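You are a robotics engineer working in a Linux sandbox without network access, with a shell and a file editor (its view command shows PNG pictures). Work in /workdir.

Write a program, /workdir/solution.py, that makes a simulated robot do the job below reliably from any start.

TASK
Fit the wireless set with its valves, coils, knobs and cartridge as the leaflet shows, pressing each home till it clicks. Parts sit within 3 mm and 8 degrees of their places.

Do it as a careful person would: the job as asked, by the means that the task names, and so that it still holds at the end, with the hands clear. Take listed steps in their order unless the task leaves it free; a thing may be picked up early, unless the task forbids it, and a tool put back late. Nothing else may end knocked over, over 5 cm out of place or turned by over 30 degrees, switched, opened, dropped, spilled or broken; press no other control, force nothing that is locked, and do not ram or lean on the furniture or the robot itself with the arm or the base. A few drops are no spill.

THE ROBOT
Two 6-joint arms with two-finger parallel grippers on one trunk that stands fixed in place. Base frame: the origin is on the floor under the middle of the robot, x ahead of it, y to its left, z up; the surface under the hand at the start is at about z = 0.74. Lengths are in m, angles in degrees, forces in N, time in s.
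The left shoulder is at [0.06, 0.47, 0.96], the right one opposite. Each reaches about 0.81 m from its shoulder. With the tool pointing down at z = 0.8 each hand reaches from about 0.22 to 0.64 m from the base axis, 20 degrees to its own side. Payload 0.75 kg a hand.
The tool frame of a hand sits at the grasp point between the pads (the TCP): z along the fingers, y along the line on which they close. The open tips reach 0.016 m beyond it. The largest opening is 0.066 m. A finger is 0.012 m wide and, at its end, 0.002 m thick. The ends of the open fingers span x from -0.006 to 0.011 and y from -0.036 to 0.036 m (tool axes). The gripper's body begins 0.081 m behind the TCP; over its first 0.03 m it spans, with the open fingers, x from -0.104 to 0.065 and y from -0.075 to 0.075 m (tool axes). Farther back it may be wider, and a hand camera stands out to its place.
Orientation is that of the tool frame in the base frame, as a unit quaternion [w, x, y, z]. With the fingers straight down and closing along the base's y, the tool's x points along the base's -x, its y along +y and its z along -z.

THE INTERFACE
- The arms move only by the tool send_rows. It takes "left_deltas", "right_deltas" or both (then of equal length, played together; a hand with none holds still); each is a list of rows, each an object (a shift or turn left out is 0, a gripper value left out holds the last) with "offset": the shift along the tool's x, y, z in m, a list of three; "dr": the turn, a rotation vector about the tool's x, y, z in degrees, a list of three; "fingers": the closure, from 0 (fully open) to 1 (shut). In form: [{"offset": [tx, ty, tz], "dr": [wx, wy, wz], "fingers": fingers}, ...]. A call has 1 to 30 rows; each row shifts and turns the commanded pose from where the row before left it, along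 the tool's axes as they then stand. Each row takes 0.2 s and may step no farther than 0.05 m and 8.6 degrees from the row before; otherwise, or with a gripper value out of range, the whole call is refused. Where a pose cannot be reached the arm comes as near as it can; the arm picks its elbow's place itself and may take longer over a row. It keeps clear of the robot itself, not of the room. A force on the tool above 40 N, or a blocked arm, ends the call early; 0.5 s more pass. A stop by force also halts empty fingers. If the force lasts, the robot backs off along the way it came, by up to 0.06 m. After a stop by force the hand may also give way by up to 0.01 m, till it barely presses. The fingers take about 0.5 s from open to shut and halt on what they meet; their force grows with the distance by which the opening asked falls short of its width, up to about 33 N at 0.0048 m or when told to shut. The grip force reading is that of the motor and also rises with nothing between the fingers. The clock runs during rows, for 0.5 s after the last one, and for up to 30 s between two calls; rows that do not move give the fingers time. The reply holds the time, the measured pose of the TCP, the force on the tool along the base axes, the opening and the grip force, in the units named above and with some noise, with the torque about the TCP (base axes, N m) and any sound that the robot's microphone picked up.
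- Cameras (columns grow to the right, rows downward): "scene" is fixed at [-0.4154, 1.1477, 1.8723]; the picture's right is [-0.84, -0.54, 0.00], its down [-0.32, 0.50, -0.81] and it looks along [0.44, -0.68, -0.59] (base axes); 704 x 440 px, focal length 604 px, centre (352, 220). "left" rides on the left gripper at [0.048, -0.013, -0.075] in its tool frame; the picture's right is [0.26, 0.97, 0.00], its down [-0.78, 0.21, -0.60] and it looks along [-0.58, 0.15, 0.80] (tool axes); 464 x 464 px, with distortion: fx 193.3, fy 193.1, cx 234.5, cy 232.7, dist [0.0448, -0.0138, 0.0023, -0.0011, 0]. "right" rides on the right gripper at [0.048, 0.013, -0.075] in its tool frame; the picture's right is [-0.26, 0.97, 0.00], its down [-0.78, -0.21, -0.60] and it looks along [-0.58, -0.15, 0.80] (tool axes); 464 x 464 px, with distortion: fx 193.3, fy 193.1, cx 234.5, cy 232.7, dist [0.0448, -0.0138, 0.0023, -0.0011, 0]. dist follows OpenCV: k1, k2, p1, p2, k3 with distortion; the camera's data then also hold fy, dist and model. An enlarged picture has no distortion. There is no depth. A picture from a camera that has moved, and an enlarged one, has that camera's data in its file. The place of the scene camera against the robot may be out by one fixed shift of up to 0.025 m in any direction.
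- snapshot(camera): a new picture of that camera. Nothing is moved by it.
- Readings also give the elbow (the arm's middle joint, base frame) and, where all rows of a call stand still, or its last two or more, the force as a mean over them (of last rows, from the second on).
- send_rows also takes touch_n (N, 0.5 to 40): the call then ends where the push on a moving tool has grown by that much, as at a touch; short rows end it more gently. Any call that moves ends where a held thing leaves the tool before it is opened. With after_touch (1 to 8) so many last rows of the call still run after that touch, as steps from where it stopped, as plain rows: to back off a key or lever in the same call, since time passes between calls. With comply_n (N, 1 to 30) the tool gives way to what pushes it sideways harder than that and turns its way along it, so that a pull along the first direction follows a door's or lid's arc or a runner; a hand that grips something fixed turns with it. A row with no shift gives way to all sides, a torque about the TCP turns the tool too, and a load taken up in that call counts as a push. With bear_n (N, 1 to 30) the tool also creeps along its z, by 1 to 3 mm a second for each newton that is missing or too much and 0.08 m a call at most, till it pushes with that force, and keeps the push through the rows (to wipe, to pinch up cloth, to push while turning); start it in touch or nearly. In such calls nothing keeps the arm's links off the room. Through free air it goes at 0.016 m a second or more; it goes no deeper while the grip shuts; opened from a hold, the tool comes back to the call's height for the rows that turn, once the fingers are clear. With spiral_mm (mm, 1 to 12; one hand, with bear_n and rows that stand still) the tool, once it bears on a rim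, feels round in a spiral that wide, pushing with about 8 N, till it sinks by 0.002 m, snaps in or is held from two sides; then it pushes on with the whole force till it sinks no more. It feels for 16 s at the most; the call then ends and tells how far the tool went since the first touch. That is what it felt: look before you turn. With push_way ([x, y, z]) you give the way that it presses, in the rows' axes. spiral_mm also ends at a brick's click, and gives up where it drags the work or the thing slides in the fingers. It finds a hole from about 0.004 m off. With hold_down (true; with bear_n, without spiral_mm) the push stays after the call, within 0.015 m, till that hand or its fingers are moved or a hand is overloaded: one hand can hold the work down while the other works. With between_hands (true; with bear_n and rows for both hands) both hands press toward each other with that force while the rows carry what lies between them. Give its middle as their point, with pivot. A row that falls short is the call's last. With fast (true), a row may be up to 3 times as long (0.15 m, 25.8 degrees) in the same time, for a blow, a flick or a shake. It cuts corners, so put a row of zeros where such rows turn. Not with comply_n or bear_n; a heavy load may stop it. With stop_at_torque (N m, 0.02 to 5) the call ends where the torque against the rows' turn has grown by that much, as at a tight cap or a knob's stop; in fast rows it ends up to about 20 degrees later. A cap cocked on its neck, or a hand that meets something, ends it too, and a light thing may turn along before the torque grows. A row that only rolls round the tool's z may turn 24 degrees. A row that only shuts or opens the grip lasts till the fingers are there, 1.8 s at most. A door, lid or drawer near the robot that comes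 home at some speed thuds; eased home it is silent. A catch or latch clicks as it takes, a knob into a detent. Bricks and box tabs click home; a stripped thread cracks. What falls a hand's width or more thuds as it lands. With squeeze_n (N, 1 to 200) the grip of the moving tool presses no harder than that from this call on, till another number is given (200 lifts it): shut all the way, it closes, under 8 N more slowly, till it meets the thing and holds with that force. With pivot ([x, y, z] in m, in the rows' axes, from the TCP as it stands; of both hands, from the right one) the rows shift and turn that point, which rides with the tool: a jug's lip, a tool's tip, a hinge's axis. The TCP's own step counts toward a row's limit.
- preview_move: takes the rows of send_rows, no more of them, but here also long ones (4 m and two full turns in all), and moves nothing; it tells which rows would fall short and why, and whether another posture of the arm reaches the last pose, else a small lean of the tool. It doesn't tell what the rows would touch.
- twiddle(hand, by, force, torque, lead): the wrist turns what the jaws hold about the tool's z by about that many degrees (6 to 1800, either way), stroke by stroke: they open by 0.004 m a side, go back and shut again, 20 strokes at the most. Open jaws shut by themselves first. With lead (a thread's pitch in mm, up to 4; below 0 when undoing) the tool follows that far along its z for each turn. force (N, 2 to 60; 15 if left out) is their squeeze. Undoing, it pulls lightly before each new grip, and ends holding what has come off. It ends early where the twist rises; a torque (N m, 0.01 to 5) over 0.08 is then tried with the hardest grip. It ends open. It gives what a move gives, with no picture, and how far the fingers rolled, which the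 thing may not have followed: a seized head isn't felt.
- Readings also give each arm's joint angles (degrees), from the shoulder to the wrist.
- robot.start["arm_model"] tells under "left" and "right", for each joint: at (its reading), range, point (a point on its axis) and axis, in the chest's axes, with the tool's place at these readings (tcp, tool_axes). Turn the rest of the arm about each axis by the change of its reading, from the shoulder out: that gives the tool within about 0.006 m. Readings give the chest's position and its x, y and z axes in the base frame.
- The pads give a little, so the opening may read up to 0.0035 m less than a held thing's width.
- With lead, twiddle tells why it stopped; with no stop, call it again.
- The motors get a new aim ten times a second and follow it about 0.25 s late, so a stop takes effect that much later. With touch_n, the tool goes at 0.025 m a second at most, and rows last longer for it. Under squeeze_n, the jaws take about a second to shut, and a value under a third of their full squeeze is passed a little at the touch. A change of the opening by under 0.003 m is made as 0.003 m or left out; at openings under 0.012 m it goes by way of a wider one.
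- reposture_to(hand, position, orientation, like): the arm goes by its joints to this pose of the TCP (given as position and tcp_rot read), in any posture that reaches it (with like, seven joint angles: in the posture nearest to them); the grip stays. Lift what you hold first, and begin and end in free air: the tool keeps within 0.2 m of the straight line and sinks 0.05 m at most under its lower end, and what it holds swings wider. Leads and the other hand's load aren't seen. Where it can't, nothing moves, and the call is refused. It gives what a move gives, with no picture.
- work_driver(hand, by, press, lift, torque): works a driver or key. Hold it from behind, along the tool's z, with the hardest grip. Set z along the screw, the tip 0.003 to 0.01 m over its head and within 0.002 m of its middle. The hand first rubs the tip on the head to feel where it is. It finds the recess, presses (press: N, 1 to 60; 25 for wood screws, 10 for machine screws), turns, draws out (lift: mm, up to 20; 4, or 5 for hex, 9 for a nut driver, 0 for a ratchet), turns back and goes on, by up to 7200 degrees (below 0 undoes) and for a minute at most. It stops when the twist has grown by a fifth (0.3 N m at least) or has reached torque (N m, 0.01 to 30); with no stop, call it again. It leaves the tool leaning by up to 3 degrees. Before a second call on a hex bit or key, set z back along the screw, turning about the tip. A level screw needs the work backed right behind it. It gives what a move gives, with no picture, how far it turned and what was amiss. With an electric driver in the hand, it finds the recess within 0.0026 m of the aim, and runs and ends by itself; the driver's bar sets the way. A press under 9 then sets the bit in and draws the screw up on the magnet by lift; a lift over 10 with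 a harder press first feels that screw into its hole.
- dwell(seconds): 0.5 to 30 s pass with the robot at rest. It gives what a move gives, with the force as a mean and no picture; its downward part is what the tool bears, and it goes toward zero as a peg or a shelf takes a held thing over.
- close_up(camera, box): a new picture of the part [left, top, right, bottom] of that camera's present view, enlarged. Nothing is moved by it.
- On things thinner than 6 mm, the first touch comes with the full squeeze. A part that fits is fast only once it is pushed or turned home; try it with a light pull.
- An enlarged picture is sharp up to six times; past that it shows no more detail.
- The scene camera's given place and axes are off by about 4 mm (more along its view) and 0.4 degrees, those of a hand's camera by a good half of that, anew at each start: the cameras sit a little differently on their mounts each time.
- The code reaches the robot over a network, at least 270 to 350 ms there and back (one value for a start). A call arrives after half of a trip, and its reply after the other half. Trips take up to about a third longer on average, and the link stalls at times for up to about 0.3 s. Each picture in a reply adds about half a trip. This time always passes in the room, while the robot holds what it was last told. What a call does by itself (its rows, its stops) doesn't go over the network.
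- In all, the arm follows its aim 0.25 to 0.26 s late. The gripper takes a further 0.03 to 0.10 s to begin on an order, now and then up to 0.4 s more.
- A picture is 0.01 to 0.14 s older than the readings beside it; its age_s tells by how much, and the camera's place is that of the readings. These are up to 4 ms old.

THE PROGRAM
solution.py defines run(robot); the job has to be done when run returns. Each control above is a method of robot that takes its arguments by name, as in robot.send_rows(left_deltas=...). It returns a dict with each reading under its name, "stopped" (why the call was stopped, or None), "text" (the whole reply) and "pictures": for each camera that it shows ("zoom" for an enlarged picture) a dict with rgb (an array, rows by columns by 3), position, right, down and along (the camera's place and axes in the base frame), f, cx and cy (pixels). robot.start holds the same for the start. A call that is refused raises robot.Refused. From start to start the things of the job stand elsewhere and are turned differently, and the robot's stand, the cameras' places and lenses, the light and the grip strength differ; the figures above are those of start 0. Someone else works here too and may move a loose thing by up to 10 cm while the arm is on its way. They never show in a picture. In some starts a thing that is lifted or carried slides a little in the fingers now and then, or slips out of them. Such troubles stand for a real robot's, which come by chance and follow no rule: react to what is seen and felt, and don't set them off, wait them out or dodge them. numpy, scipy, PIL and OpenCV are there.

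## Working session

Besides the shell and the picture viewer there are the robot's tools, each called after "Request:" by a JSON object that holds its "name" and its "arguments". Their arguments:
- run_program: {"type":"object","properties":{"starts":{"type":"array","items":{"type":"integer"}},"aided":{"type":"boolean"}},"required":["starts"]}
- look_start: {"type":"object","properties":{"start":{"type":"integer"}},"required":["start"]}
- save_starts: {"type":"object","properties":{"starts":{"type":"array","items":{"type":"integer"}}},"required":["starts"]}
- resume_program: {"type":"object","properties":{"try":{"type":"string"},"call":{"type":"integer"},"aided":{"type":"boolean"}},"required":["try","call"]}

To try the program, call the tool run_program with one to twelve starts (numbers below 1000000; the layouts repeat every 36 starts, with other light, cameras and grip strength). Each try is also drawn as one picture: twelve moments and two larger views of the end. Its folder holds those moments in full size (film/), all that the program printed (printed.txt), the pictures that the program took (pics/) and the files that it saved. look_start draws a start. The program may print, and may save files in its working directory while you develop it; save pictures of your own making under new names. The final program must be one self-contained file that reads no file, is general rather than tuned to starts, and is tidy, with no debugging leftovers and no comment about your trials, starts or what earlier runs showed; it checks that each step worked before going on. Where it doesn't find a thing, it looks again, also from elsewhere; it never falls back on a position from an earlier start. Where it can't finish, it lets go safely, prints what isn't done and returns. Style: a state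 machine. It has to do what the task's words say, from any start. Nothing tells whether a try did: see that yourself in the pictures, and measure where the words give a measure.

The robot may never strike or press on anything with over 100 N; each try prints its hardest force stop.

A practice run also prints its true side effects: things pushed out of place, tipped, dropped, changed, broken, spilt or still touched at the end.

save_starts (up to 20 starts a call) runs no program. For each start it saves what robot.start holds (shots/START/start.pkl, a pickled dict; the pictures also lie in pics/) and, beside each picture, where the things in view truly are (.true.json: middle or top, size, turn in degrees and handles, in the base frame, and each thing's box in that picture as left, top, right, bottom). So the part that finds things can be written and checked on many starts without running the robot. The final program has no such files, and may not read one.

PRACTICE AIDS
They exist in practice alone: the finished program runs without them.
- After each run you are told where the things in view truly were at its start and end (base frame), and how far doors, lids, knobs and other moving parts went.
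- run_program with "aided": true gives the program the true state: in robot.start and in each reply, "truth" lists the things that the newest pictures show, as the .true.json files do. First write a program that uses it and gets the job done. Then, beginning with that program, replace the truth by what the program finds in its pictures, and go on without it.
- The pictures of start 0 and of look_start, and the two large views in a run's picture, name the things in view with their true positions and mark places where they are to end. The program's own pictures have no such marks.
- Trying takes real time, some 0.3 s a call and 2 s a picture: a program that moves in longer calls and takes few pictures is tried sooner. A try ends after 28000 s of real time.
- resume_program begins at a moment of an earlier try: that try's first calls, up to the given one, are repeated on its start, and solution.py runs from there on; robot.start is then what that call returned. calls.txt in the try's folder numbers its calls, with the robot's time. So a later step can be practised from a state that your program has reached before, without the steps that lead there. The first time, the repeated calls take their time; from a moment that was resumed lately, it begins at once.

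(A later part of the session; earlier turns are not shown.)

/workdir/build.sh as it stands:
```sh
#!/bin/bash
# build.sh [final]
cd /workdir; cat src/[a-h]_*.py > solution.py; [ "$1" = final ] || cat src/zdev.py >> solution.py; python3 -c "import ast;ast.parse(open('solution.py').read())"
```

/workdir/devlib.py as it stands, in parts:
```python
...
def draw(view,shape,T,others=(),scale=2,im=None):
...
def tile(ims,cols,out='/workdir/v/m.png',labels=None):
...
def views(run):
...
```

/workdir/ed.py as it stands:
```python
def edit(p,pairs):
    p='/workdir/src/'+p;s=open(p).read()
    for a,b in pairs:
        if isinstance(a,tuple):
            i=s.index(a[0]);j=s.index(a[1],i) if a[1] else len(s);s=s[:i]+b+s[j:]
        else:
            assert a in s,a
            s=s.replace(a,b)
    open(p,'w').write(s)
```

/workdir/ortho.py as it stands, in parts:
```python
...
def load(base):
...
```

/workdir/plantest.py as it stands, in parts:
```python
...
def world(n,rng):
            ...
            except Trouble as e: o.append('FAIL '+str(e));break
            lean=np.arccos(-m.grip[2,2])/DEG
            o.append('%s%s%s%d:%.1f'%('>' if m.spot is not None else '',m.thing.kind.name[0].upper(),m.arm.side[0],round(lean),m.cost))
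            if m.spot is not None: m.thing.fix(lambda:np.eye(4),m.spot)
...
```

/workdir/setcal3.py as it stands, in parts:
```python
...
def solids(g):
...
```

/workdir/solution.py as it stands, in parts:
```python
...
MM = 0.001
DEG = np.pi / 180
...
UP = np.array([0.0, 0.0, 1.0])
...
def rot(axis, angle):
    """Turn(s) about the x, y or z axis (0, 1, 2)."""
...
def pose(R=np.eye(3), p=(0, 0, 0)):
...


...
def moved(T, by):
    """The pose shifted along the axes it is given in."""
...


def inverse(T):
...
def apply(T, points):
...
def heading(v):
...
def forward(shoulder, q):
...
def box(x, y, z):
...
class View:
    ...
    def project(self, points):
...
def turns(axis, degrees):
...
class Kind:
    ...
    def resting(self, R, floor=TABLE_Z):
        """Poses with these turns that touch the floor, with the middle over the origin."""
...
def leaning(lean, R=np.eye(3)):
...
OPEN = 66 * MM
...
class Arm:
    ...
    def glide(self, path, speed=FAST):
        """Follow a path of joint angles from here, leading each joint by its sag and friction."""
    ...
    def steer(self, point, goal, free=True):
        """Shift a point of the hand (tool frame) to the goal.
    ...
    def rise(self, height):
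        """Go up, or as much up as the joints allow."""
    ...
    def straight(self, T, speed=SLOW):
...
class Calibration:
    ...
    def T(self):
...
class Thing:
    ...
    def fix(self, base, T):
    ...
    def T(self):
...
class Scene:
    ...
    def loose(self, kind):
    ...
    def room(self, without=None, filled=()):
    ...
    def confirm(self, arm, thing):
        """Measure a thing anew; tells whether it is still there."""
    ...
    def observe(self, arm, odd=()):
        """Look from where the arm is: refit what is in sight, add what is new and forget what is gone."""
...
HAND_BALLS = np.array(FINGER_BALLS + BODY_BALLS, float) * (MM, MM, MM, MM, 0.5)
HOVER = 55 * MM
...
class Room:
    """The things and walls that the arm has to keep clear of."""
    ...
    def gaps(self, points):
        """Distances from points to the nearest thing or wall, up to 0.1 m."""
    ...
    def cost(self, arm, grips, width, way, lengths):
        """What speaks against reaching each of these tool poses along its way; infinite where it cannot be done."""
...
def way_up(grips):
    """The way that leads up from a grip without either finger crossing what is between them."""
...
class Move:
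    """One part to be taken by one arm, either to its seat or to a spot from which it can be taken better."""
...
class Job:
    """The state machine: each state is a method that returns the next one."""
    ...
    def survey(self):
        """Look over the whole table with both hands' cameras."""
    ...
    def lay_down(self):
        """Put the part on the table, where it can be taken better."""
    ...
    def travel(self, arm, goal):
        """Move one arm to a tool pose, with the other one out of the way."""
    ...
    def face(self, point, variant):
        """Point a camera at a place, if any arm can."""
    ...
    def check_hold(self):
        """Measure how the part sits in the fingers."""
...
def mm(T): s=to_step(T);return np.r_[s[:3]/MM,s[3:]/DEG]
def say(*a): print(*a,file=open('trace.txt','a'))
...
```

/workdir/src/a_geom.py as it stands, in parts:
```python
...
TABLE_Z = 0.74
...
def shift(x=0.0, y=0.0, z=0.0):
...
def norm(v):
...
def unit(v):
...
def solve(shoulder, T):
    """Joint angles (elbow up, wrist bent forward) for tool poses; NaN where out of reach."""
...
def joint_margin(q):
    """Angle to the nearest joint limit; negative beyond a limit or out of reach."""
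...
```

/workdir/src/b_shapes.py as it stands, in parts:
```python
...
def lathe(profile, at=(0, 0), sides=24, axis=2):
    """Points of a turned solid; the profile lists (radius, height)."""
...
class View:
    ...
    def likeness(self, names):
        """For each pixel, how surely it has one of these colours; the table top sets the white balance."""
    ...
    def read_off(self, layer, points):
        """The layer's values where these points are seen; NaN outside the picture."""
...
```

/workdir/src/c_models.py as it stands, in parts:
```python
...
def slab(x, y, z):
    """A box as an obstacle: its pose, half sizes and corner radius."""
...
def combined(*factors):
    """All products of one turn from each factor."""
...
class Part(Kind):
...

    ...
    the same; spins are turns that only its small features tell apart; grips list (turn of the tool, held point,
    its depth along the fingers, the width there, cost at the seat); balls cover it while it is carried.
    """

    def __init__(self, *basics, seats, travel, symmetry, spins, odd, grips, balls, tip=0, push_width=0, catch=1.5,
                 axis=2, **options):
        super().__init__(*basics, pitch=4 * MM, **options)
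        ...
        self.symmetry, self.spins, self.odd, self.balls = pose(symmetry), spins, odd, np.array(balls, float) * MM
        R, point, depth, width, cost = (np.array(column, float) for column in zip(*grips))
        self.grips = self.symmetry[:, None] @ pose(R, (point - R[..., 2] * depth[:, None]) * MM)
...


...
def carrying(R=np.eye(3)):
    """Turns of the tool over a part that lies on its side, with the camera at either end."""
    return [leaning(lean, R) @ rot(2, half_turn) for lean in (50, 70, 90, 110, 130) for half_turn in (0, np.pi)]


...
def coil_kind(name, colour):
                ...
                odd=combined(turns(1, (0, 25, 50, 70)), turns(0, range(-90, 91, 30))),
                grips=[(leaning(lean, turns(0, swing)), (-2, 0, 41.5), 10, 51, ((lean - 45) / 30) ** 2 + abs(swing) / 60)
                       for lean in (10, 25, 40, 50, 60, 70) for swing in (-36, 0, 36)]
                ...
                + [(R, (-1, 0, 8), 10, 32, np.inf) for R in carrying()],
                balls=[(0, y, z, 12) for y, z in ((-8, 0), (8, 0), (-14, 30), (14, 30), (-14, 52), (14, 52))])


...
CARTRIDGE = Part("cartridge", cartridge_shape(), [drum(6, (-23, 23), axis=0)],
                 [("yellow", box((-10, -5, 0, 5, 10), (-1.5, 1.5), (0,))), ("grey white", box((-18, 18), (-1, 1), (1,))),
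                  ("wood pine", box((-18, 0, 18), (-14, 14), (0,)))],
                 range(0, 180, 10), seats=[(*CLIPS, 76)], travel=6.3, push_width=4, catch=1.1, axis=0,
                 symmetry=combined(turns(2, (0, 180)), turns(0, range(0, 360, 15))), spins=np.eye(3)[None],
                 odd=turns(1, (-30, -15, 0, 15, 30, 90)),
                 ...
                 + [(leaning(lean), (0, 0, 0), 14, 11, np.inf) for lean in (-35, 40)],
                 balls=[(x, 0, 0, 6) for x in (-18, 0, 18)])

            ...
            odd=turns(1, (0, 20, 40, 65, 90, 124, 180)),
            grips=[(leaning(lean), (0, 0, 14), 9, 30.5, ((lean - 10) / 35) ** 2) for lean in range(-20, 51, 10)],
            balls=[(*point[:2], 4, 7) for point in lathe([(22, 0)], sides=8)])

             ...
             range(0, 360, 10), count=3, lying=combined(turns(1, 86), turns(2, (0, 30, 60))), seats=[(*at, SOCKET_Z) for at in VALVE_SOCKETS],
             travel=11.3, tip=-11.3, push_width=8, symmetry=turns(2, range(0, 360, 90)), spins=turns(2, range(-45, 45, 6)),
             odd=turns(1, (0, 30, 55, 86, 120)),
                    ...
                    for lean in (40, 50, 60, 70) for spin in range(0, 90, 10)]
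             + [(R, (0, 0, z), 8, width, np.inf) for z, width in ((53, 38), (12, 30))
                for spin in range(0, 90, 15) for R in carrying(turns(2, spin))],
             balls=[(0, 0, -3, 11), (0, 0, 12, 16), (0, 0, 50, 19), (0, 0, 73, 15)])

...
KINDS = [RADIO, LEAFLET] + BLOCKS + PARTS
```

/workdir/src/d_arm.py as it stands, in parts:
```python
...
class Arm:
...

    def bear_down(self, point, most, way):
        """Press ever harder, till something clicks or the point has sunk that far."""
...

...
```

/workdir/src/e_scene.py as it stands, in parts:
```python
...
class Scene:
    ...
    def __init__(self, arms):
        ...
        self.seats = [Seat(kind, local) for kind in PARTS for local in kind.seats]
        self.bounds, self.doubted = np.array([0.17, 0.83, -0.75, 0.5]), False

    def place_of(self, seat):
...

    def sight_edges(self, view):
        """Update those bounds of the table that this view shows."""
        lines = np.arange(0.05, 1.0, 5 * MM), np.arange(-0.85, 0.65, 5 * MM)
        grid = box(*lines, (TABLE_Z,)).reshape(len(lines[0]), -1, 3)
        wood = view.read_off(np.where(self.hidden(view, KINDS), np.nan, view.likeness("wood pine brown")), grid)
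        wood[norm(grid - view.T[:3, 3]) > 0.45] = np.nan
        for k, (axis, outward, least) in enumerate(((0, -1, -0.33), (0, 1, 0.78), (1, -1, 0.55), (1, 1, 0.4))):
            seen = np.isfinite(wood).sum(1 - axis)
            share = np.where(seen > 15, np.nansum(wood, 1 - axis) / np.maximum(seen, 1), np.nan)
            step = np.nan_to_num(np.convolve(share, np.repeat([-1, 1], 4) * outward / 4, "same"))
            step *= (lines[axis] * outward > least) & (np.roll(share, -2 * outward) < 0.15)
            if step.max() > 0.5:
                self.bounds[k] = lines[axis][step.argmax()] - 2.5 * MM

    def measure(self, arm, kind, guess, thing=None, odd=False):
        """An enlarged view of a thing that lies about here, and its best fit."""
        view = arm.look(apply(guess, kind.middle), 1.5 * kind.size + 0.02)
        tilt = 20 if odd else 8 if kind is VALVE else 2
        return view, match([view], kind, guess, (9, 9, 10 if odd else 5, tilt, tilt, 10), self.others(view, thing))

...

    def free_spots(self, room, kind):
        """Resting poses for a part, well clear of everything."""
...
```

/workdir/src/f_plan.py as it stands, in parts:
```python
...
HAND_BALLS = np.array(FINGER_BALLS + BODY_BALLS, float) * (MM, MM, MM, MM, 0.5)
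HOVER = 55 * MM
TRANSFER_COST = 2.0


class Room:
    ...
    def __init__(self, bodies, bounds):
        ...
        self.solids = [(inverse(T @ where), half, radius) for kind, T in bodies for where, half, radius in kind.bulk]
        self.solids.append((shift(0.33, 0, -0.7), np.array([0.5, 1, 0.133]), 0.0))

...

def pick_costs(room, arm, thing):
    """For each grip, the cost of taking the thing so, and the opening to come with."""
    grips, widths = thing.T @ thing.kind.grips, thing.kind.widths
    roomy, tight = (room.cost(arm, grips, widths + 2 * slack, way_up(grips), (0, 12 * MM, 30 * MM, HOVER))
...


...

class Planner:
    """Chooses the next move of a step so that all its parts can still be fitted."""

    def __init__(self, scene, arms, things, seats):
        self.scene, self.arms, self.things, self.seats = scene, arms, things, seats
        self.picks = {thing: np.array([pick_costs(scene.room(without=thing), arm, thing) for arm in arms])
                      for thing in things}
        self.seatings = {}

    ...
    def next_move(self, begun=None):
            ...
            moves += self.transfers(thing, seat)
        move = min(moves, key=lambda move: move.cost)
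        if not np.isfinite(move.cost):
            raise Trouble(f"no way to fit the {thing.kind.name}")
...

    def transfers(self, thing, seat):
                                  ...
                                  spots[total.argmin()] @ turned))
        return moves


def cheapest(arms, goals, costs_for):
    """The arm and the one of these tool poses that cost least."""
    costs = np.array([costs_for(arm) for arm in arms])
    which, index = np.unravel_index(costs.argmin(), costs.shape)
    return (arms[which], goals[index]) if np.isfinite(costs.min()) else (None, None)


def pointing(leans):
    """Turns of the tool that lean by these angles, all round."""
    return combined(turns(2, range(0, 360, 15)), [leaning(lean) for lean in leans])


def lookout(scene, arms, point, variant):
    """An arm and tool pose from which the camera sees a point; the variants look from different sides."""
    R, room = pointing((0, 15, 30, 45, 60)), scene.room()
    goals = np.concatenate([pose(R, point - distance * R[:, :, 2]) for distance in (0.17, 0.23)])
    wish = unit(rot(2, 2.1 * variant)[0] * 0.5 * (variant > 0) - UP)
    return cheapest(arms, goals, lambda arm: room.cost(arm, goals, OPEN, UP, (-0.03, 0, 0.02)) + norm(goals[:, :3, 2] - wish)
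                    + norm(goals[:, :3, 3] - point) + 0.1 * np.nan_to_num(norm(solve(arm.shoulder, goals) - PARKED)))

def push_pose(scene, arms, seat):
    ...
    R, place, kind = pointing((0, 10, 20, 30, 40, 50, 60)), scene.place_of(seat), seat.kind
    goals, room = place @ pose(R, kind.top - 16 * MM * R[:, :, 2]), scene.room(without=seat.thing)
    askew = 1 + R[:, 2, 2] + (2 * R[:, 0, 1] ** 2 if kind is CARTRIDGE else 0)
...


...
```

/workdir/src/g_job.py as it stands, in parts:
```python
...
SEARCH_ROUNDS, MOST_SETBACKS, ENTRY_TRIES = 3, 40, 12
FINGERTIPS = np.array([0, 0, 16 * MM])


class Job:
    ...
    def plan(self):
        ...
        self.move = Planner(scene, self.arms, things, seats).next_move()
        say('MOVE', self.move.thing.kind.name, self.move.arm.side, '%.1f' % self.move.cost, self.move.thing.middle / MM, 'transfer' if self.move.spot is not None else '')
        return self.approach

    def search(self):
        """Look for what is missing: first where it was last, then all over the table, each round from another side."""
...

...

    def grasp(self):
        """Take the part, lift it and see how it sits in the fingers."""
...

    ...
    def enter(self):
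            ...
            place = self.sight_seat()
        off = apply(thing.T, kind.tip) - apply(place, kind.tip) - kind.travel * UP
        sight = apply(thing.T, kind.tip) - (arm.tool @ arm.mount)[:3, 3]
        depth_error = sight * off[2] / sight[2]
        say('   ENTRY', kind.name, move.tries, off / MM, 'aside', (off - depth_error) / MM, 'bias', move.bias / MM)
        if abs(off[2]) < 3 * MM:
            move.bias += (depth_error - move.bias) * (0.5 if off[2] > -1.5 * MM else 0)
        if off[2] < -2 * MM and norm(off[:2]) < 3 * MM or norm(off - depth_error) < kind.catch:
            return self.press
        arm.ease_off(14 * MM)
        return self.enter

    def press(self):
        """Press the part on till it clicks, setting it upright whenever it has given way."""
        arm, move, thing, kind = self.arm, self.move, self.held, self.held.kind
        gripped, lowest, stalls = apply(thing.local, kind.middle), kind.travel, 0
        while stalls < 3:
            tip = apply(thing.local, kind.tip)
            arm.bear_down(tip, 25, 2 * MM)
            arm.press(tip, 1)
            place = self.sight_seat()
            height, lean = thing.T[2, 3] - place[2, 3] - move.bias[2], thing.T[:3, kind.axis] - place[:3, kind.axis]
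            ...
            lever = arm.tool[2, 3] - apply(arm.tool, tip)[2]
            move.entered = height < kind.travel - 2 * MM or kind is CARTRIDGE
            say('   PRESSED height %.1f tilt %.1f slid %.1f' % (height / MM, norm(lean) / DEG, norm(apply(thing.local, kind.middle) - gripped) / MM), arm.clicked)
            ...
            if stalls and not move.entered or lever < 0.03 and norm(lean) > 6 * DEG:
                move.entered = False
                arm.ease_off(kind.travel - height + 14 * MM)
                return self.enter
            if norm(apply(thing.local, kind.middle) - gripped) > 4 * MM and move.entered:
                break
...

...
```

View /workdir/v/m.png

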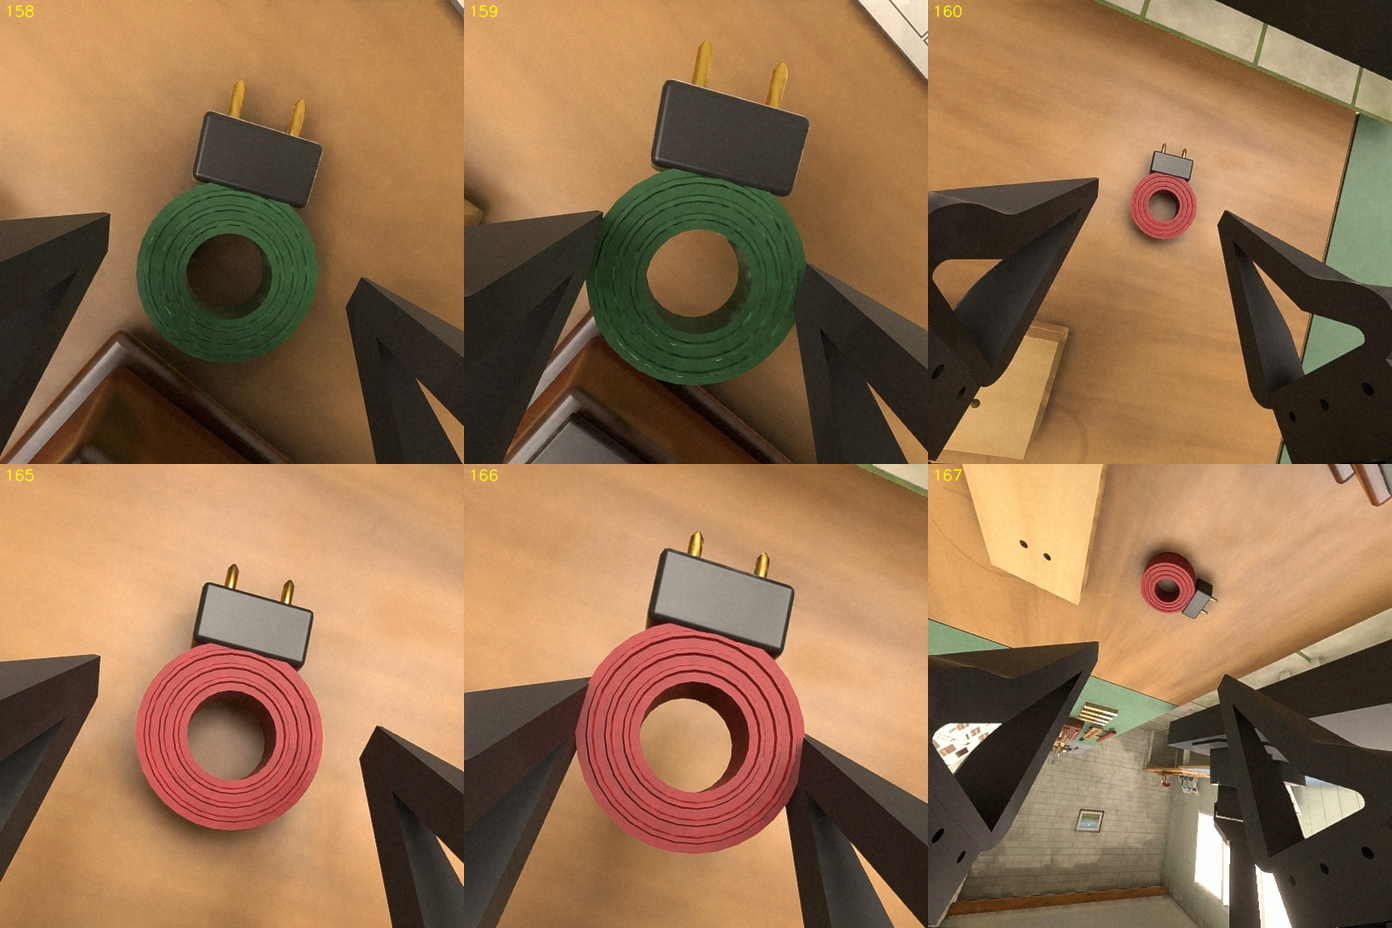

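```bash
cd /workdir && cat > src/x1.py <<'E'

def run(robot):
    job=Job(robot);job.survey();sc=job.scene;arm=job.arms[0]
    thing=[t for t in sc.things if t.kind.name=='red coil'][0];kind=thing.kind
    def G(sw,lean,y,depth,h=0):
        R=leaning(lean,turns(0,sw))@rot(2,h);p=turns(0,sw)@np.array([-1,y,0])+(0,0,41.5);return pose(R,(p-R[:,2]*depth)*MM)
    for sw,lean,y,depth,width in [(0,90,0,10,51),(9,90,0,10,51),(18,90,0,10,51),(27,70,0,10,51),(45,70,0,10,51),(0,90,19.5,10,14),(18,90,19.5,10,14),(36,65,19.5,11,14),(90,115,19.5,11,14)]:
        try:
            opts=[s@G(sw*a,lean,y*b,depth,h) for s in kind.symmetry for a,b in((1,1),(-1,-1)) for h in(0,np.pi)]
            opts=np.array(opts);gr=thing.T@opts
            c=sc.room(without=thing).cost(arm,gr,(width+12)*MM,way_up(gr),(0,HOVER));g=opts[c.argmin()]
            if not np.isfinite(c.min()): say('TEST none',sw,lean,y);continue
            grip=thing.T@g;job.travel(arm,moved(grip,HOVER*UP));arm.grip((width+12)*MM);sc.confirm(arm,thing);grip=thing.T@g
            arm.straight(moved(grip,24*MM*UP));sc.confirm(arm,thing);grip=thing.T@g
            for height in (15*MM,8*MM,3*MM,0): arm.steer(np.zeros(3),grip[:3,3]+height*UP,free=height>5*MM)
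            at=mm(inverse(grip)@arm.tool)[:3];f=arm.force;arm.grip(0);w=arm.width
            thing.fix(lambda:arm.tool,thing.T);job.held=thing;job.move=Move(0,thing,arm,(0,0),0,None);job.move.width=width*MM
            arm.straight(moved(arm.tool,HOVER*UP));job.check_hold();l0=thing.local
            q=arm.q.copy()
            for d in ((8,0,0,20,-20,30),(-8,0,0,-20,0,-30),(0,0,0,0,0,0)): arm.glide([q+np.array(d)*DEG])
            job.check_hold();say('TEST',sw,lean,y,'at',at,f,'width %.1f %.1f'%(w/MM,arm.width/MM),'grip change',mm(g@l0),'moved',mm(l0@inverse(thing.local)))
            job.move.spot=kind.resting(rot(2,heading(thing.T[:3,2]))@kind.lying[0]);job.move.spot[:2,3]=thing.T[:2,3]
            job.lay_down()
        except Trouble as e:
            say('TEST',sw,lean,y,'TROUBLE',e);job.held=None;arm.grip(OPEN);arm.rise(HOVER);sc.things.remove(thing);job.face(np.array([.33,.36,.74]),0);sc.observe(arm);thing=sc.loose(kind)[0]
E
./build.sh && cat src/x1.py >> solution.py
```

```text
(no output)
```

Request:
{"name": "run_program", "arguments": {"starts": [0]}}

```text
start 0: the program ran to its end; ended at 521 s after 333 calls; force stops 0; side effects: none; picture: runs/032_start0/film.png
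truly, at the start (base frame, m): wireless set middle [0.414, -0.041, 0.782], turned -94.0 degrees; radio valve middle [0.676, -0.481, 0.758], turned -41.0 degrees; radio valve middle [0.403, -0.458, 0.758], turned -50.0 degrees; radio valve middle [0.462, -0.536, 0.758], turned -84.0 degrees; red coil middle [0.325, 0.384, 0.749], turned 5.0 degrees; green coil middle [0.579, 0.129, 0.749], turned -155.0 degrees; tuning knob middle [0.373, 0.22, 0.751], turned 179.0 degrees; tuning knob middle [0.242, 0.245, 0.751], turned -23.0 degrees; yellow cartridge middle [0.34, -0.265, 0.746], turned -13.0 degrees; coil block middle [0.495, 0.264, 0.752], turned -90.0 degrees; cartridge rest middle [0.38, -0.346, 0.746], turned -90.0 degrees
truly, at the end (base frame, m): wireless set middle [0.414, -0.041, 0.782], turned -94.0 degrees; radio valve middle [0.676, -0.481, 0.758], turned -41.0 degrees; radio valve middle [0.403, -0.458, 0.758], turned -50.0 degrees; radio valve middle [0.462, -0.536, 0.758], turned -84.0 degrees; red coil middle [0.41, 0.407, 0.749], turned -79.0 degrees; green coil middle [0.579, 0.129, 0.749], turned -155.0 degrees; tuning knob middle [0.373, 0.22, 0.751], turned 179.0 degrees; tuning knob middle [0.242, 0.245, 0.751], turned -23.0 degrees; yellow cartridge middle [0.34, -0.265, 0.746], turned -13.0 degrees; coil block middle [0.495, 0.264, 0.752], turned -90.0 degrees; wooden key middle [0.485, 0.743, 0.747], turned -88.0 degrees; wooden key middle [0.345, 0.743, 0.747], turned -85.0 degrees; cartridge rest middle [0.38, -0.346, 0.746], turned -90.0 degrees; wooden key middle [0.485, 0.799, 0.747], turned -93.0 degrees
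```

```bash
cd /workdir && grep TEST runs/032_start0/trace.txt | sed 's/  */ /g'; cat runs/032_start0/printed.txt
```

```text
TEST 0 90 0 TROUBLE the left arm was stopped: stopped in row 9 (left hand): the held thing left the tool; the commanded pose is now the measured one
TEST 9 90 0 at [ 0.7 -0.6 1.1] [-4. 1.9 2.7] width 51.9 51.9 grip change [-0.7 1.8 1.1 2.1 0.2 0.7] moved [ 0. -0.1 0. -0.1 0.1 -0.1]
TEST 18 90 0 at [-0.1 -0.7 0.7] [-5.5 1.1 2.3] width 53.0 53.0 grip change [ 0.1 0.4 0.1 0.1 -0.8 0.6] moved [-0. -0. 0. 0. -0. -0.]
TEST 27 70 0 at [ 0.4 -0.5 0.7] [-5.5 1.8 2.6] width 51.9 51.9 grip change [ 0.4 -1.6 1.1 -1.6 -0.6 0.1] moved [ 0.1 0. 0. -0. -0. 0.1]
TEST 45 70 0 at [ 4. 0.8 -8.5] [-5.6 -3. 31.9] width 56.2 50.3 grip change [12.1 5.6 -0.1 6.7 -1.1 -0.6] moved [-0. 0. -0. 0. 0.2 -0.1]
TEST 0 90 19.5 at [-0.3 1.5 -0.6] [ 2.1 -0.6 1.8] width 14.0 13.7 grip change [-0.6 0.1 -1.3 -1.9 0.2 -0.9] moved [ 0. -0. -0. -0.2 -0. 0. ]
TEST 18 90 19.5 at [ 0.2 -1.1 0.4] [-5.1 1.2 2.1] width 14.4 14.4 grip change [-1.1 4.6 -1.1 4.7 0.6 -0.7] moved [-0. -0. -0. -0.2 0.1 0. ]
TEST 36 65 19.5 at [ 0.3 0.2 -0.9] [-0.2 -0.9 3.8] width 15.6 15.2 grip change [0.6 2.2 1.3 0.3 1.4 1.2] moved [ 0.1 0. 0. 0. -0.2 0.1]
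TEST 90 115 19.5 at [-0.5 -0.1 -0.3] [-6.4 2.5 3. ] width 16.8 16.0 grip change [ 1.7 -0.5 1. 0.2 -0.2 -9. ] moved [ 0.1 -0. -0.1 0.1 -0.4 0.1]
```

```bash
cd /workdir
grep -h bounds runs/031_*/trace.txt; cat > t1.py <<'E'
from devlib import *
M=pickle.load(open('runs/031_start1/moves.pkl','rb'));arms,V=views('031_start1')
room=Room([],np.array([0,2,-2,2.]))
for a,b in zip(M,M[1:]):
    if b['names'][:1]==['play'] and np.allclose(b['aim'],a['aim'])==False and b['side']=='right':
        T=forward(arms[1].shoulder,b['aim']);P=apply(T,HAND_BALLS[:,:3]);g=room.gaps(P)-HAND_BALLS[:,3]
        if g.min()<.025: print('t%.0f'%b['t'],b['names'][1:3],'gap %.1f'%(g.min()/MM),(P[g.argmin()]/MM).round(),g.argmin())
ims=[];lab=[]
for run in('031_start0','031_start1','031_start3','031_start13'):
    arms,V=views(run)
    W=[v for v in V[:110] if v.arm.side=='right' and abs(v.f-193)<15 and v.T[2,3]>1.05 and v.T[1,3]<-.3][:2]
    for v in W:
        im=v.rgb.copy()
        for y in(-.6,-.65,-.7,-.75):
            for p in v.project(box(np.arange(.2,.85,.05),(y,),(.74,))): cv2.circle(im,tuple(int(x) for x in p),1,(0,255,255),-1)
        ims.append(im);lab.append(run[4:]+' %d'%v.n)
tile(ims,4,labels=lab)
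E
python3 t1.py | head -30
```

```text
bounds [ 192.5  830.  -750.   552.5] 
bounds [ 172.5  830.  -750.   552.5] 
bounds [ 157.5  830.  -750.   507.5] 
bounds [ 187.5  830.  -750.   552.5] 
t1008 ['steer', 'grasp'] gap 21.2 [ 199. -407.  853.] 40
t1010 ['steer', 'grasp'] gap 17.9 [ 197. -405.  850.] 40
t1249 ['steer', 'lay_down'] gap 24.6 [ 154. -109.  872.] 40
t1251 ['steer', 'lay_down'] gap 22.4 [ 154. -110.  869.] 40
t1252 ['steer', 'lay_down'] gap 19.5 [ 155. -110.  867.] 40
t1253 ['steer', 'lay_down'] gap 20.7 [ 153. -104.  868.] 40
t1255 ['steer', 'lay_down'] gap 18.7 [ 153. -103.  866.] 40
t1256 ['steer', 'lay_down'] gap 16.7 [ 154. -103.  864.] 40
t1257 ['steer', 'lay_down'] gap 14.7 [ 154. -103.  862.] 40
t1258 ['steer', 'lay_down'] gap 9.9 [ 152. -108.  857.] 40
t1281 ['steer', 'grasp'] gap 14.9 [ 162. -147.  862.] 41
t1282 ['steer', 'grasp'] gap 7.9 [ 158. -145.  855.] 41
t1283 ['steer', 'grasp'] gap 4.1 [ 159. -140.  851.] 41
t1520 ['steer', 'lay_down'] gap 23.4 [ 191. -264.  862.] 32
t1522 ['steer', 'lay_down'] gap 21.8 [ 191. -264.  860.] 32
t1523 ['steer', 'lay_down'] gap 20.2 [ 191. -264.  858.] 32
t1524 ['steer', 'lay_down'] gap 22.3 [ 195. -260.  858.] 32
```

View /workdir/v/m.png

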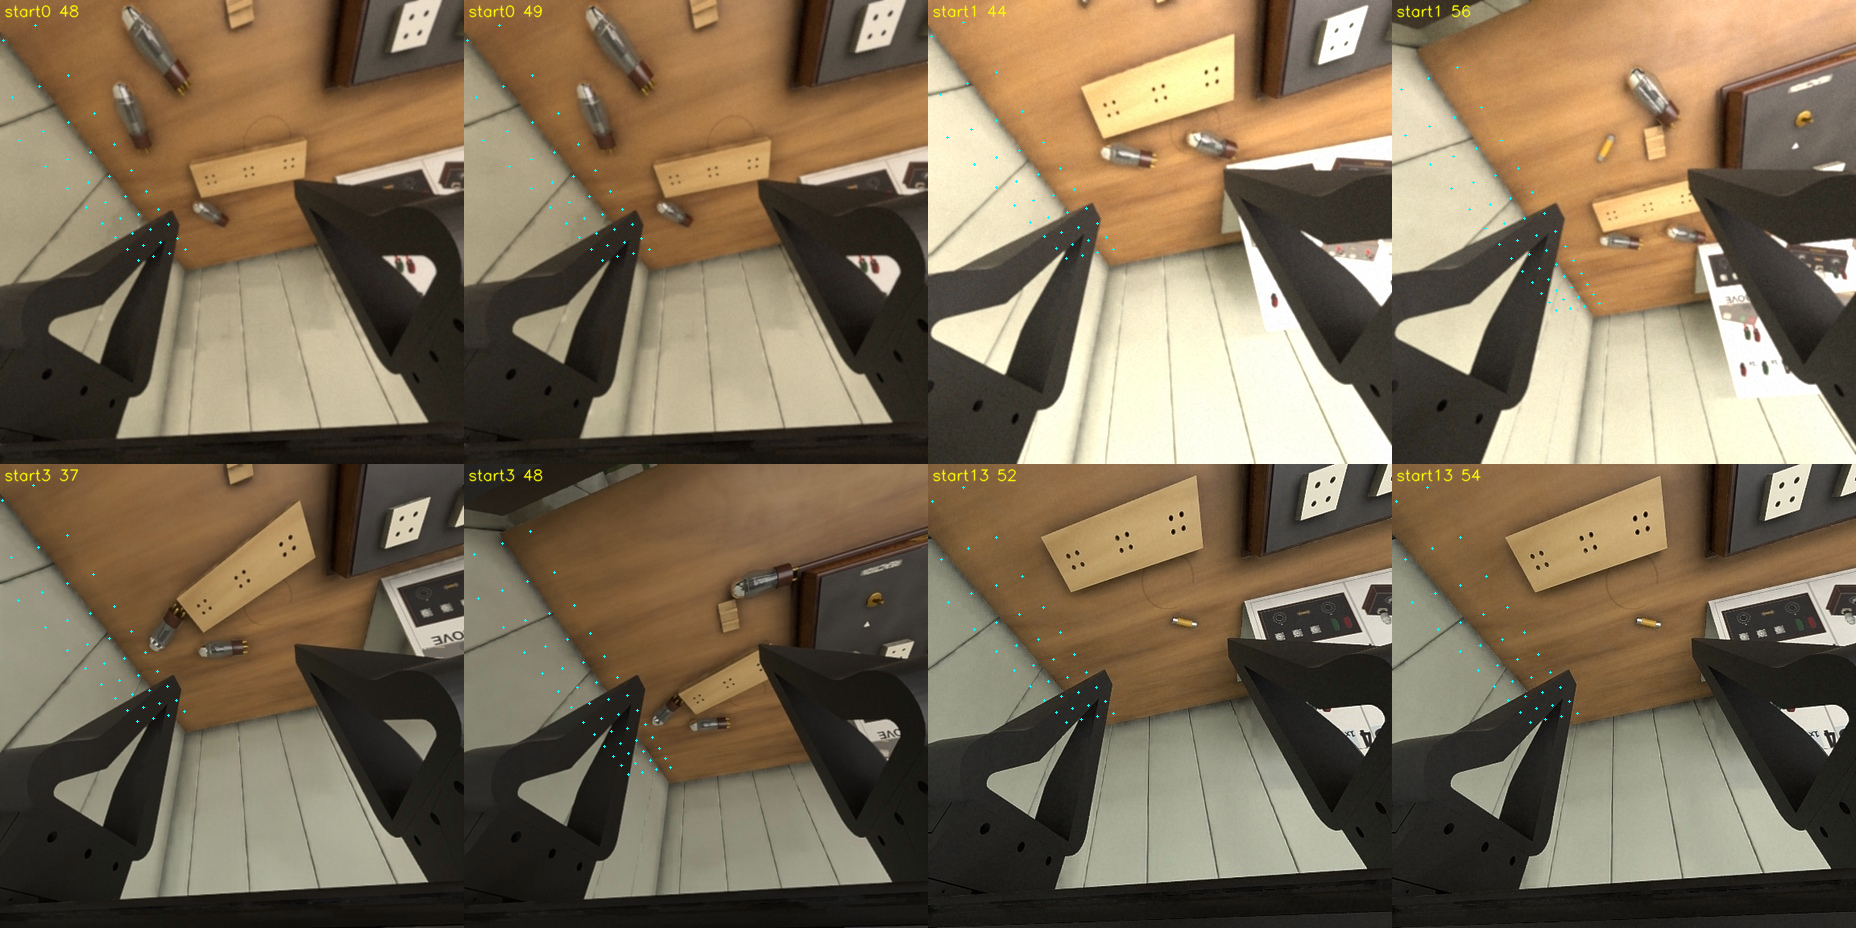

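```bash
cd /workdir && cat > p1.py <<'E'
from ed import edit
edit('e_scene.py',[
(("    def sight_edges","    def measure"),'''    def sight_edges(self, view):
        """Update those bounds of the table that this view shows from nearer than before."""
        lines = np.arange(0.05, 1.05, 5 * MM), np.arange(-0.85, 0.65, 5 * MM)
        grid, eye = box(*lines, (TABLE_Z,)).reshape(len(lines[0]), -1, 3), view.T[:3, 3]
        wood = view.read_off(np.where(self.hidden(view, KINDS), np.nan, view.likeness("wood pine brown")), grid)
        wood[norm(grid - eye) > 0.65] = np.nan
        for k, (axis, outward, least) in enumerate(((0, -1, -0.33), (0, 1, 0.78), (1, -1, 0.55), (1, 1, 0.4))):
            low, high = self.bounds[2:] if axis == 0 else self.bounds[:2]
            strip = np.compress((lines[1 - axis] > low + 0.04) & (lines[1 - axis] < high - 0.04), wood, 1 - axis)
            seen = np.isfinite(strip).sum(1 - axis)
            share = np.where(seen > 15, np.nansum(strip, 1 - axis) / np.maximum(seen, 1), np.nan)
            step = np.nan_to_num(np.convolve(share, np.repeat([-1, 1], 4) * outward / 4, "same"))
            step *= (lines[axis] * outward > least) & (np.roll(share, -3 * outward) < 0.15)
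            edge = lines[axis][step.argmax()] - 2.5 * MM
            distance = np.hypot(edge - eye[axis], eye[2] - TABLE_Z)
            if step.max() > 0.5 and distance < self.bound_ranges[k]:
                self.bounds[k], self.bound_ranges[k] = edge, distance

'''),
("        self.bounds, self.doubted = np.array([0.17, 0.83, -0.75, 0.5]), False\n",
 "        self.bounds, self.bound_ranges = np.array([0.17, 0.83, -0.7, 0.5]), np.full(4, np.inf)\n        self.doubted = False\n"),
])
edit('c_models.py',[
(("                grips=[(leaning(lean, turns(0, swing))","                balls=[(0, y, z, 12)"),
"""                grips=[(leaning(lean, turns(0, swing)), (-2, 0, 41.5), 10, 52, ((lean - 45) / 30) ** 2 + abs(swing) / 60)
                       for lean in (10, 25, 40, 50, 60, 70) for swing in range(-36, 37, 18)]
                + [(R, (-2, 0, 41.5), 10, 52, np.inf) for swing in range(-36, 37, 12) for R in carrying(turns(0, swing))]
                + [(R, turns(0, swing) @ (-2, 19, 0) + (0, 0, 41.5), 11, 16, np.inf)
                   for swing in range(-30, 211, 15) for R in carrying(turns(0, swing))]
                + [(R, (-1, 0, 8), 10, 32, np.inf) for R in carrying()],
                handle=(0, 0, 41.5, 1),
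"""),
("for lean in (50, 70, 90, 110, 130) for half_turn","for lean in range(45, 136, 15) for half_turn"),
("its depth along the fingers, the width there, cost at the seat); balls cover it while it is carried.",
 "its depth along the fingers, the width there, cost at the seat); balls cover it while it is carried; the top\n    of the ball handle is where fingertips can draw it along the table."),
("odd, grips, balls, tip=0","odd, grips, balls, handle, tip=0"),
("        R, point, depth, width, cost =","        self.handle = np.array(handle) * MM\n        R, point, depth, width, cost ="),
("balls=[(x, 0, 0, 6) for x in (-18, 0, 18)])","balls=[(x, 0, 0, 6) for x in (-18, 0, 18)], handle=(0, 0, 0, 5.5))"),
("for point in lathe([(22, 0)], sides=8)])","for point in lathe([(22, 0)], sides=8)], handle=(0, 0, 11.5, 11.5))"),
("(0, 0, 73, 15)])","(0, 0, 73, 15)], handle=(0, 0, 53, 19))"),
("for lean in range(-20, 51, 10)],","for lean in range(-20, 51, 10)]\n            + [(leaning(lean), (0, 0, 17), 11, 30.5, np.inf) for lean in range(-45, 56, 10)],"),
("((53, 38), (12, 30))","((53, 38), (12, 30), (32, 31))"),
])
edit('f_plan.py',[
("self.solids.append((shift(0.33, 0, -0.7), np.array([0.5, 1, 0.133]), 0.0))","self.solids.append((inverse(STAND[0]), *STAND[1:]))"),
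("HOVER = 55 * MM\nTRANSFER_COST = 2.0\n","STAND = slab((-800, 177), (-1000, 1000), (500, 840))\nHOVER = 55 * MM\nTRANSFER_COST, DRAG_COST = 2.0, 2.5\n"),
("""class Planner:""",'''class Drag:
    """A part to be drawn along the table by the fingertips, from the tool pose goal and by the shift way."""

    def __init__(self, cost, thing, arm, goal, way):
        self.cost, self.thing, self.arm, self.goal, self.way = cost, thing, arm, goal, way


def handle_of(thing):
    return apply(thing.T, thing.kind.handle[:3]) + thing.kind.handle[3] * UP


class Planner:'''),
("""        move = min(moves, key=lambda move: move.cost)
""","""        if pick.min() > DRAG_COST and not begun:
            moves += self.drags(thing, TRANSFER_COST + self.seating(seat).min())
        move = min(moves, key=lambda move: move.cost)
"""),
("""        return moves

""",'''        return moves

    def drags(self, thing, onward):
        """Moves that draw the thing to where the fingers can get round it."""
        room, kind = self.scene.room(without=thing), thing.kind
        R = combined(pointing((0, 15, 27, 35, 42, 50)), turns(2, range(0, 360, 30)))
        goals = pose(R, handle_of(thing) - apply(pose(R), FINGERTIPS))
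        starts = np.array([room.cost(arm, goals, 0, UP, (0, 20 * MM, HOVER)) for arm in self.arms])
        outline, moves = apply(thing.T, kind.shape.corners[::5]), []
        for way in (rot(2, np.arange(0, 360, 20) * DEG)[:, None, 0] * np.array([0.035, 0.07, 0.11])[:, None]).reshape(-1, 3):
            gaps = room.gaps(outline + np.linspace(0, way, 9)[:, None]).min(1)
            if gaps.min() < min(gaps[0], 6 * MM) - 1 * MM or gaps[-1] < 8 * MM or not self.scene.on_table(outline + way):
                continue
            after = min(pick_costs(room, arm, kind, moved(thing.T, way))[0].min() for arm in self.arms)
            for arm, start in zip(self.arms, starts):
                best = np.argsort(start)[:40]
                length = norm(way)
                total = np.maximum(start[best], room.cost(arm, goals[best], 0, way / length, (0, length / 2, length)))
                moves.append(Drag(DRAG_COST + total.min() + after + 8 * length + onward, thing, arm, goals[best[total.argmin()]], way))
        return moves

'''),
("""def pick_costs(room, arm, thing):
    \"\"\"For each grip, the cost of taking the thing so, and the opening to come with.\"\"\"
    grips, widths = thing.T @ thing.kind.grips, thing.kind.widths""","""def pick_costs(room, arm, kind, T):
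    \"\"\"For each grip, the cost of taking a part at this pose so, and the opening to come with.\"\"\"
    grips, widths = T @ kind.grips, kind.widths"""),
("pick_costs(scene.room(without=thing), arm, thing) for arm in arms])\n                      for thing in things}","pick_costs(scene.room(without=thing), arm, thing.kind, thing.T) for arm in arms])\n                      for thing in things}"),
("HOVER = 55 * MM\n","FINGERTIPS = np.array([0, 0, 16 * MM])\nHOVER = 55 * MM\n"),
("kind.top - 16 * MM * R[:, :, 2])","kind.top - apply(pose(R), FINGERTIPS))"),
])
edit('e_scene.py',[
("    def free_spots(self",'''    def on_table(self, points):
        return np.all((points[:, :2] > self.bounds[::2] + 0.02) & (points[:, :2] < self.bounds[1::2] - 0.02))

    def free_spots(self'''),
])
edit('d_arm.py',[
("    def bear_down(self",'''    def draw(self, point, way, force):
        """Slide a point of the hand along this way while it presses down."""
        path = self.joints_for(moved(self.tool, np.linspace(0, way, 6)))
        self.glide([q + self.jacobian(q, apply(forward(self.shoulder, q), point))[:3].T @ (-force * UP) / STIFFNESS
                    for q in path], 2 * CREEP)

    def bear_down(self'''),
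])
edit('g_job.py',[
("FINGERTIPS = np.array([0, 0, 16 * MM])\n",""),
(("        say('MOVE'","    def search"),'''        say('MOVE', self.move.thing.kind.name, self.move.arm.side, '%.1f' % self.move.cost, self.move.thing.middle / MM, 'drag %s' % (self.move.way / MM) if isinstance(self.move, Drag) else 'transfer' if self.move.spot is not None else '')
        return self.drag if isinstance(self.move, Drag) else self.approach

'''),
("    def grasp(self):",'''    def drag(self):
        """Draw a part out of a tight or far place with the fingertips."""
        arm, move, thing, scene = self.move.arm, self.move, self.move.thing, self.scene
        self.travel(arm, moved(move.goal, HOVER * UP))
        self.setbacks += 0.5
        arm.grip(OPEN / 2)
        before = thing.middle
        if not scene.confirm(arm, thing):
            self.lose(thing)
        if thing not in scene.things or norm(thing.middle - before) > 15 * MM:
            return self.plan
        arm.grip(0)
        for height in (25, 12, 5, 0):
            miss = arm.steer(FINGERTIPS, handle_of(thing) + height * MM * UP, free=height > 4)
        say('   on handle', miss / MM, arm.force)
        arm.draw(FINGERTIPS, move.way, 5)
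        say('   drawn', arm.force)
        arm.rise(HOVER)
        arm.grip(OPEN / 2)
        thing.fix(lambda: np.eye(4), moved(thing.T, move.way))
        if not scene.confirm(arm, thing):
            self.lose(thing)
        return self.plan

    def grasp(self):'''),
(("        off = apply(thing.T, kind.tip) - apply(place","    def press(self):"),'''        off = apply(thing.T, kind.tip) - apply(place, kind.tip) - kind.travel * UP
        sight = apply(thing.T, kind.tip) - (arm.tool @ arm.mount)[:3, 3]
        on_rim, in_mouth = (sight * (off[2] + depth) / sight[2] for depth in (0, kind.mouth))
        say('   ENTRY', kind.name, move.tries, off / MM, 'aside', (off - on_rim)[:2] / MM, (off - in_mouth)[:2] / MM, 'bias', move.bias / MM)
        move.rim_bias = on_rim if abs(off[2]) < 3.5 * MM else move.bias
        move.touch = off[2]
        sunk = off[2] - move.bias[2] < -1.5 * MM and norm(off[:2]) < 4 * MM
        if sunk or min(norm((off - error)[:2]) for error in (on_rim, in_mouth)) < kind.catch:
            return self.press
        return self.lift_off

    def lift_off(self):
        """Take the part off the rim; the height at which it seemed to rest there tells how far its depth is misjudged."""
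        move = self.move
        move.entered = False
        move.bias += 0.6 * (move.rim_bias - move.bias)
        self.arm.ease_off(max(0, move.radio[2, 3] + move.seat.local[2, 3] + self.held.kind.travel - self.held.T[2, 3]) + 14 * MM)
        return self.enter

'''),
(("        gripped, lowest, stalls =","        while stalls < 3"),"        gripped, lowest, stalls = apply(thing.local, kind.middle), kind.travel + move.touch - move.bias[2], 0\n"),
("""                move.entered = False
                arm.ease_off(kind.travel - height + 14 * MM)
                return self.enter
""","""                return self.lift_off
"""),
("move.entered = height < kind.travel - 2 * MM or kind is CARTRIDGE","move.entered = height < kind.travel - kind.mouth - 1.5 * MM or kind is CARTRIDGE"),
("            arm.bear_down(tip, 25, 2 * MM)\n","            arm.bear_down(tip, 25, 2 * MM)\n"),
])
edit('c_models.py',[
("push_width=0, catch=1.5,\n                 axis=2,","push_width=0,\n                 catch=1.5, mouth=0, axis=2,"),
("        self.handle = np.array(handle) * MM\n","        self.handle, self.mouth = np.array(handle) * MM, mouth * MM\n"),
("tip=-11.3, push_width=8,","tip=-11.3, push_width=8, catch=1.8, mouth=2.1,"),
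])
E
python3 p1.py && ./build.sh && sed -i "s/lean=np.arccos(-m.grip\[2,2\])\/DEG/if isinstance(m,Drag): o.append('~%s%s%.0f:%.1f'%(m.thing.kind.name[0].upper(),m.arm.side[0],norm(m.way)*1e3,m.cost));m.thing.fix(lambda:np.eye(4),moved(m.thing.T,m.way));continue\n            lean=np.arccos(-m.grip[2,2])\/DEG/; s/o.append('%s%s%s%d:%.1f'/(m.cost>3) and o.append('%s%s%s%d:%.1f'/" plantest.py && python3 plantest.py 2>&1 | tail -50; cat > t1.py <<'E'
from devlib import *
for run in('031_start0','031_start1','031_start3','031_start13'):
    arms,V=views(run);sc=Scene(arms)
    for v in V[:70]:
        if abs(v.f-193)<12 and v.d['errors'].any(): v.arm.errors=v.d['errors'];sc.sight_edges(v)
    print(run,sc.bounds,sc.bound_ranges)
E
python3 t1.py
```

```text
0 ~Gl35:4.8 9s
1 7s
2 FAIL no way to fit the green coil 6s
3 7s
4 >Kl30:4.0 7s
5 >Rl75:3.9 >Gl105:3.9 >Vr75:7.4 12s
6 >Vr120:3.1 7s
7 ~Vr35:4.8 11s
8 FAIL no way to fit the green coil 8s
9 ~Kl70:6.0 10s
10 11s
11 ~Gl110:7.1 5s
12 6s
13 9s
14 ~Vr35:4.8 13s
15 >Rl90:4.6 >Gl119:6.7 >Vr105:9.7 14s
16 8s
17 ~Vr35:4.8 ~Vr70:5.1 11s
18 9s
19 7s
20 10s
21 >Kl45:3.7 6s
22 7s
23 10s
24 ~Vr35:5.2 11s
25 >Rr97:3.1 7s
26 7s
27 Vr40:5.2 8s
28 6s
29 >Rl86:4.9 6s
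30 6s
31 >Vr120:3.3 12s
32 ~Kl110:5.9 >Vr120:4.9 10s
33 5s
34 6s
35 8s
031_start0 [ 0.187  0.892 -0.647  0.548] [0.254 0.597 0.456 0.432]
031_start1 [ 0.172  0.872 -0.647  0.558] [0.253 0.58  0.457 0.439]
031_start3 [ 0.192  0.887 -0.642  0.548] [0.379 0.593 0.454 0.434]
031_start13 [ 0.157  0.832 -0.687  0.508] [0.388 0.55  0.48  0.413]
```

```bash
cd /workdir && python3 - <<'E'
from plantest import *
rng=np.random.default_rng(0)
for n in range(9):
    arms,sc=world(n,rng)
    if n not in(2,8): continue
    t=[t for t in sc.things if t.kind.name=='green coil'][0];room=sc.room(without=t)
    R=combined(turns(2,range(0,360,8)),[leaning(l) for l in range(20,62,3)],turns(2,range(0,360,15)))
    for arm in arms:
      u=unit((arm.shoulder-t.middle)*(1,1,0))
      for name,p in(('hole',handle_of(t)),('hole near',handle_of(t)+6*MM*u+2*MM*UP),('top near',handle_of(t)+19*MM*u+7*MM*UP),('plug',apply(t.T,(0,0,.008))+8*MM*UP)):
        G=pose(R,p-apply(pose(R),FINGERTIPS));q=solve(arm.shoulder,G);m=joint_margin(q);ok=m>0
        if ok.any():
            gap=room.clearance(arm,q[ok],0);i=np.argmax(np.minimum(gap,.01)+.02*m[ok]);g=G[ok][i];print(n,arm.side,name,(p/MM).round(),'gap %.0f tilt %.0f head %.0f margin %.1f'%(gap[i]/MM,np.arccos(-g[2,2])/DEG,heading(g[:3,2])/DEG,m[ok][i]/DEG),(q[ok][i]/DEG).round())
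print([ (j['at'],j['range']) for j in pickle.load(open('shots/0/start.pkl','rb'))['arm_model']['right']['joints']] if 'joints' in pickle.load(open('shots/0/start.pkl','rb'))['arm_model']['right'] else pickle.load(open('shots/0/start.pkl','rb'))['arm_model']['right'])
E
```

```text
2 left top near [597. -11. 756.] gap 14 tilt 47 head -40 margin 3.1 [-42.  64.  53.   6.  16.  -8.]
2 left plug [623.   8. 757.] gap 12 tilt 50 head -32 margin 1.7 [-42.  65.  52.  29.  15.  26.]
2 right hole [611. -24. 749.] gap -10 tilt 44 head 16 margin 0.2 [ 45.  67.  47. -39.  32.  71.]
2 right hole near [607. -27. 751.] gap -12 tilt 41 head 16 margin 1.1 [ 44.  66.  46. -33.  35.  80.]
2 right top near [597. -36. 756.] gap -7 tilt 32 head 16 margin 0.3 [ 43.  67.  40. -20.  46.  68.]
8 left hole [610.  11. 749.] gap -9 tilt 44 head -56 margin 0.5 [-36.  67.  47. -31.  28.  58.]
8 left hole near [605.  15. 751.] gap -7 tilt 47 head -64 margin 0.8 [-33.  66.  49. -47.  31.  65.]
8 left top near [596.  24. 756.] gap 1 tilt 38 head -64 margin 1.7 [ -34.   65.   45.  -29.   39. -133.]
8 left plug [578.   3. 757.] gap -7 tilt 32 head -56 margin 0.3 [ -39.   67.   40.  -13.   43. -126.]
8 right hole [610.  11. 749.] gap -20 tilt 50 head 48 margin 0.1 [  39.   67.   50.   27.   15. -136.]
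8 right hole near [606.   7. 751.] gap -11 tilt 50 head 56 margin 0.5 [  37.   67.   50.   45.   21. -161.]
8 right top near [596.  -1. 756.] gap -3 tilt 41 head 56 margin 1.5 [  38.   65.   46.   24.   31. -155.]
8 right plug [578.   3. 757.] gap -7 tilt 44 head 72 margin 0.9 [ 35.  66.  46.  43.  38. -80.]
{'at': [59.98, 10.82, 0.0, 75.53, 0.03, 94.89, 59.72], 'range': [[-175.0, 175.0], [-104.0, 70.0], [0.0, 0.0], [2.0, 178.0], [-175.0, 175.0], [-105.0, 126.0], [-175.0, 175.0]], 'point': [[0.06, -0.47, -0.048], [0.06, -0.47, 0.0], [0.06, -0.47, 0.0], [0.1175, -0.3706, 0.2835], [0.2173, -0.1978, 0.2962], [0.2673, -0.1114, 0.3026], [0.2661, -0.1133, 0.1979]], 'axis': [[0.0, 0.0, 1.0], [-0.8658, 0.5004, 0.0], [0.0, 0.0, 0.0], [-0.8658, 0.5004, 0.0], [0.4994, 0.8641, 0.0637], [-0.8658, 0.5003, 0.0006], [-0.0114, -0.0185, -0.9998]], 'slides': [False, False, False, False, False, False, False], 'tcp': [0.2651, -0.1151, 0.1029], 'tool_axes': [[-0.9999, -0.0036, 0.0106], [-0.0038, 0.9998, -0.0185], [-0.0106, -0.0185, -0.9998]]}
```

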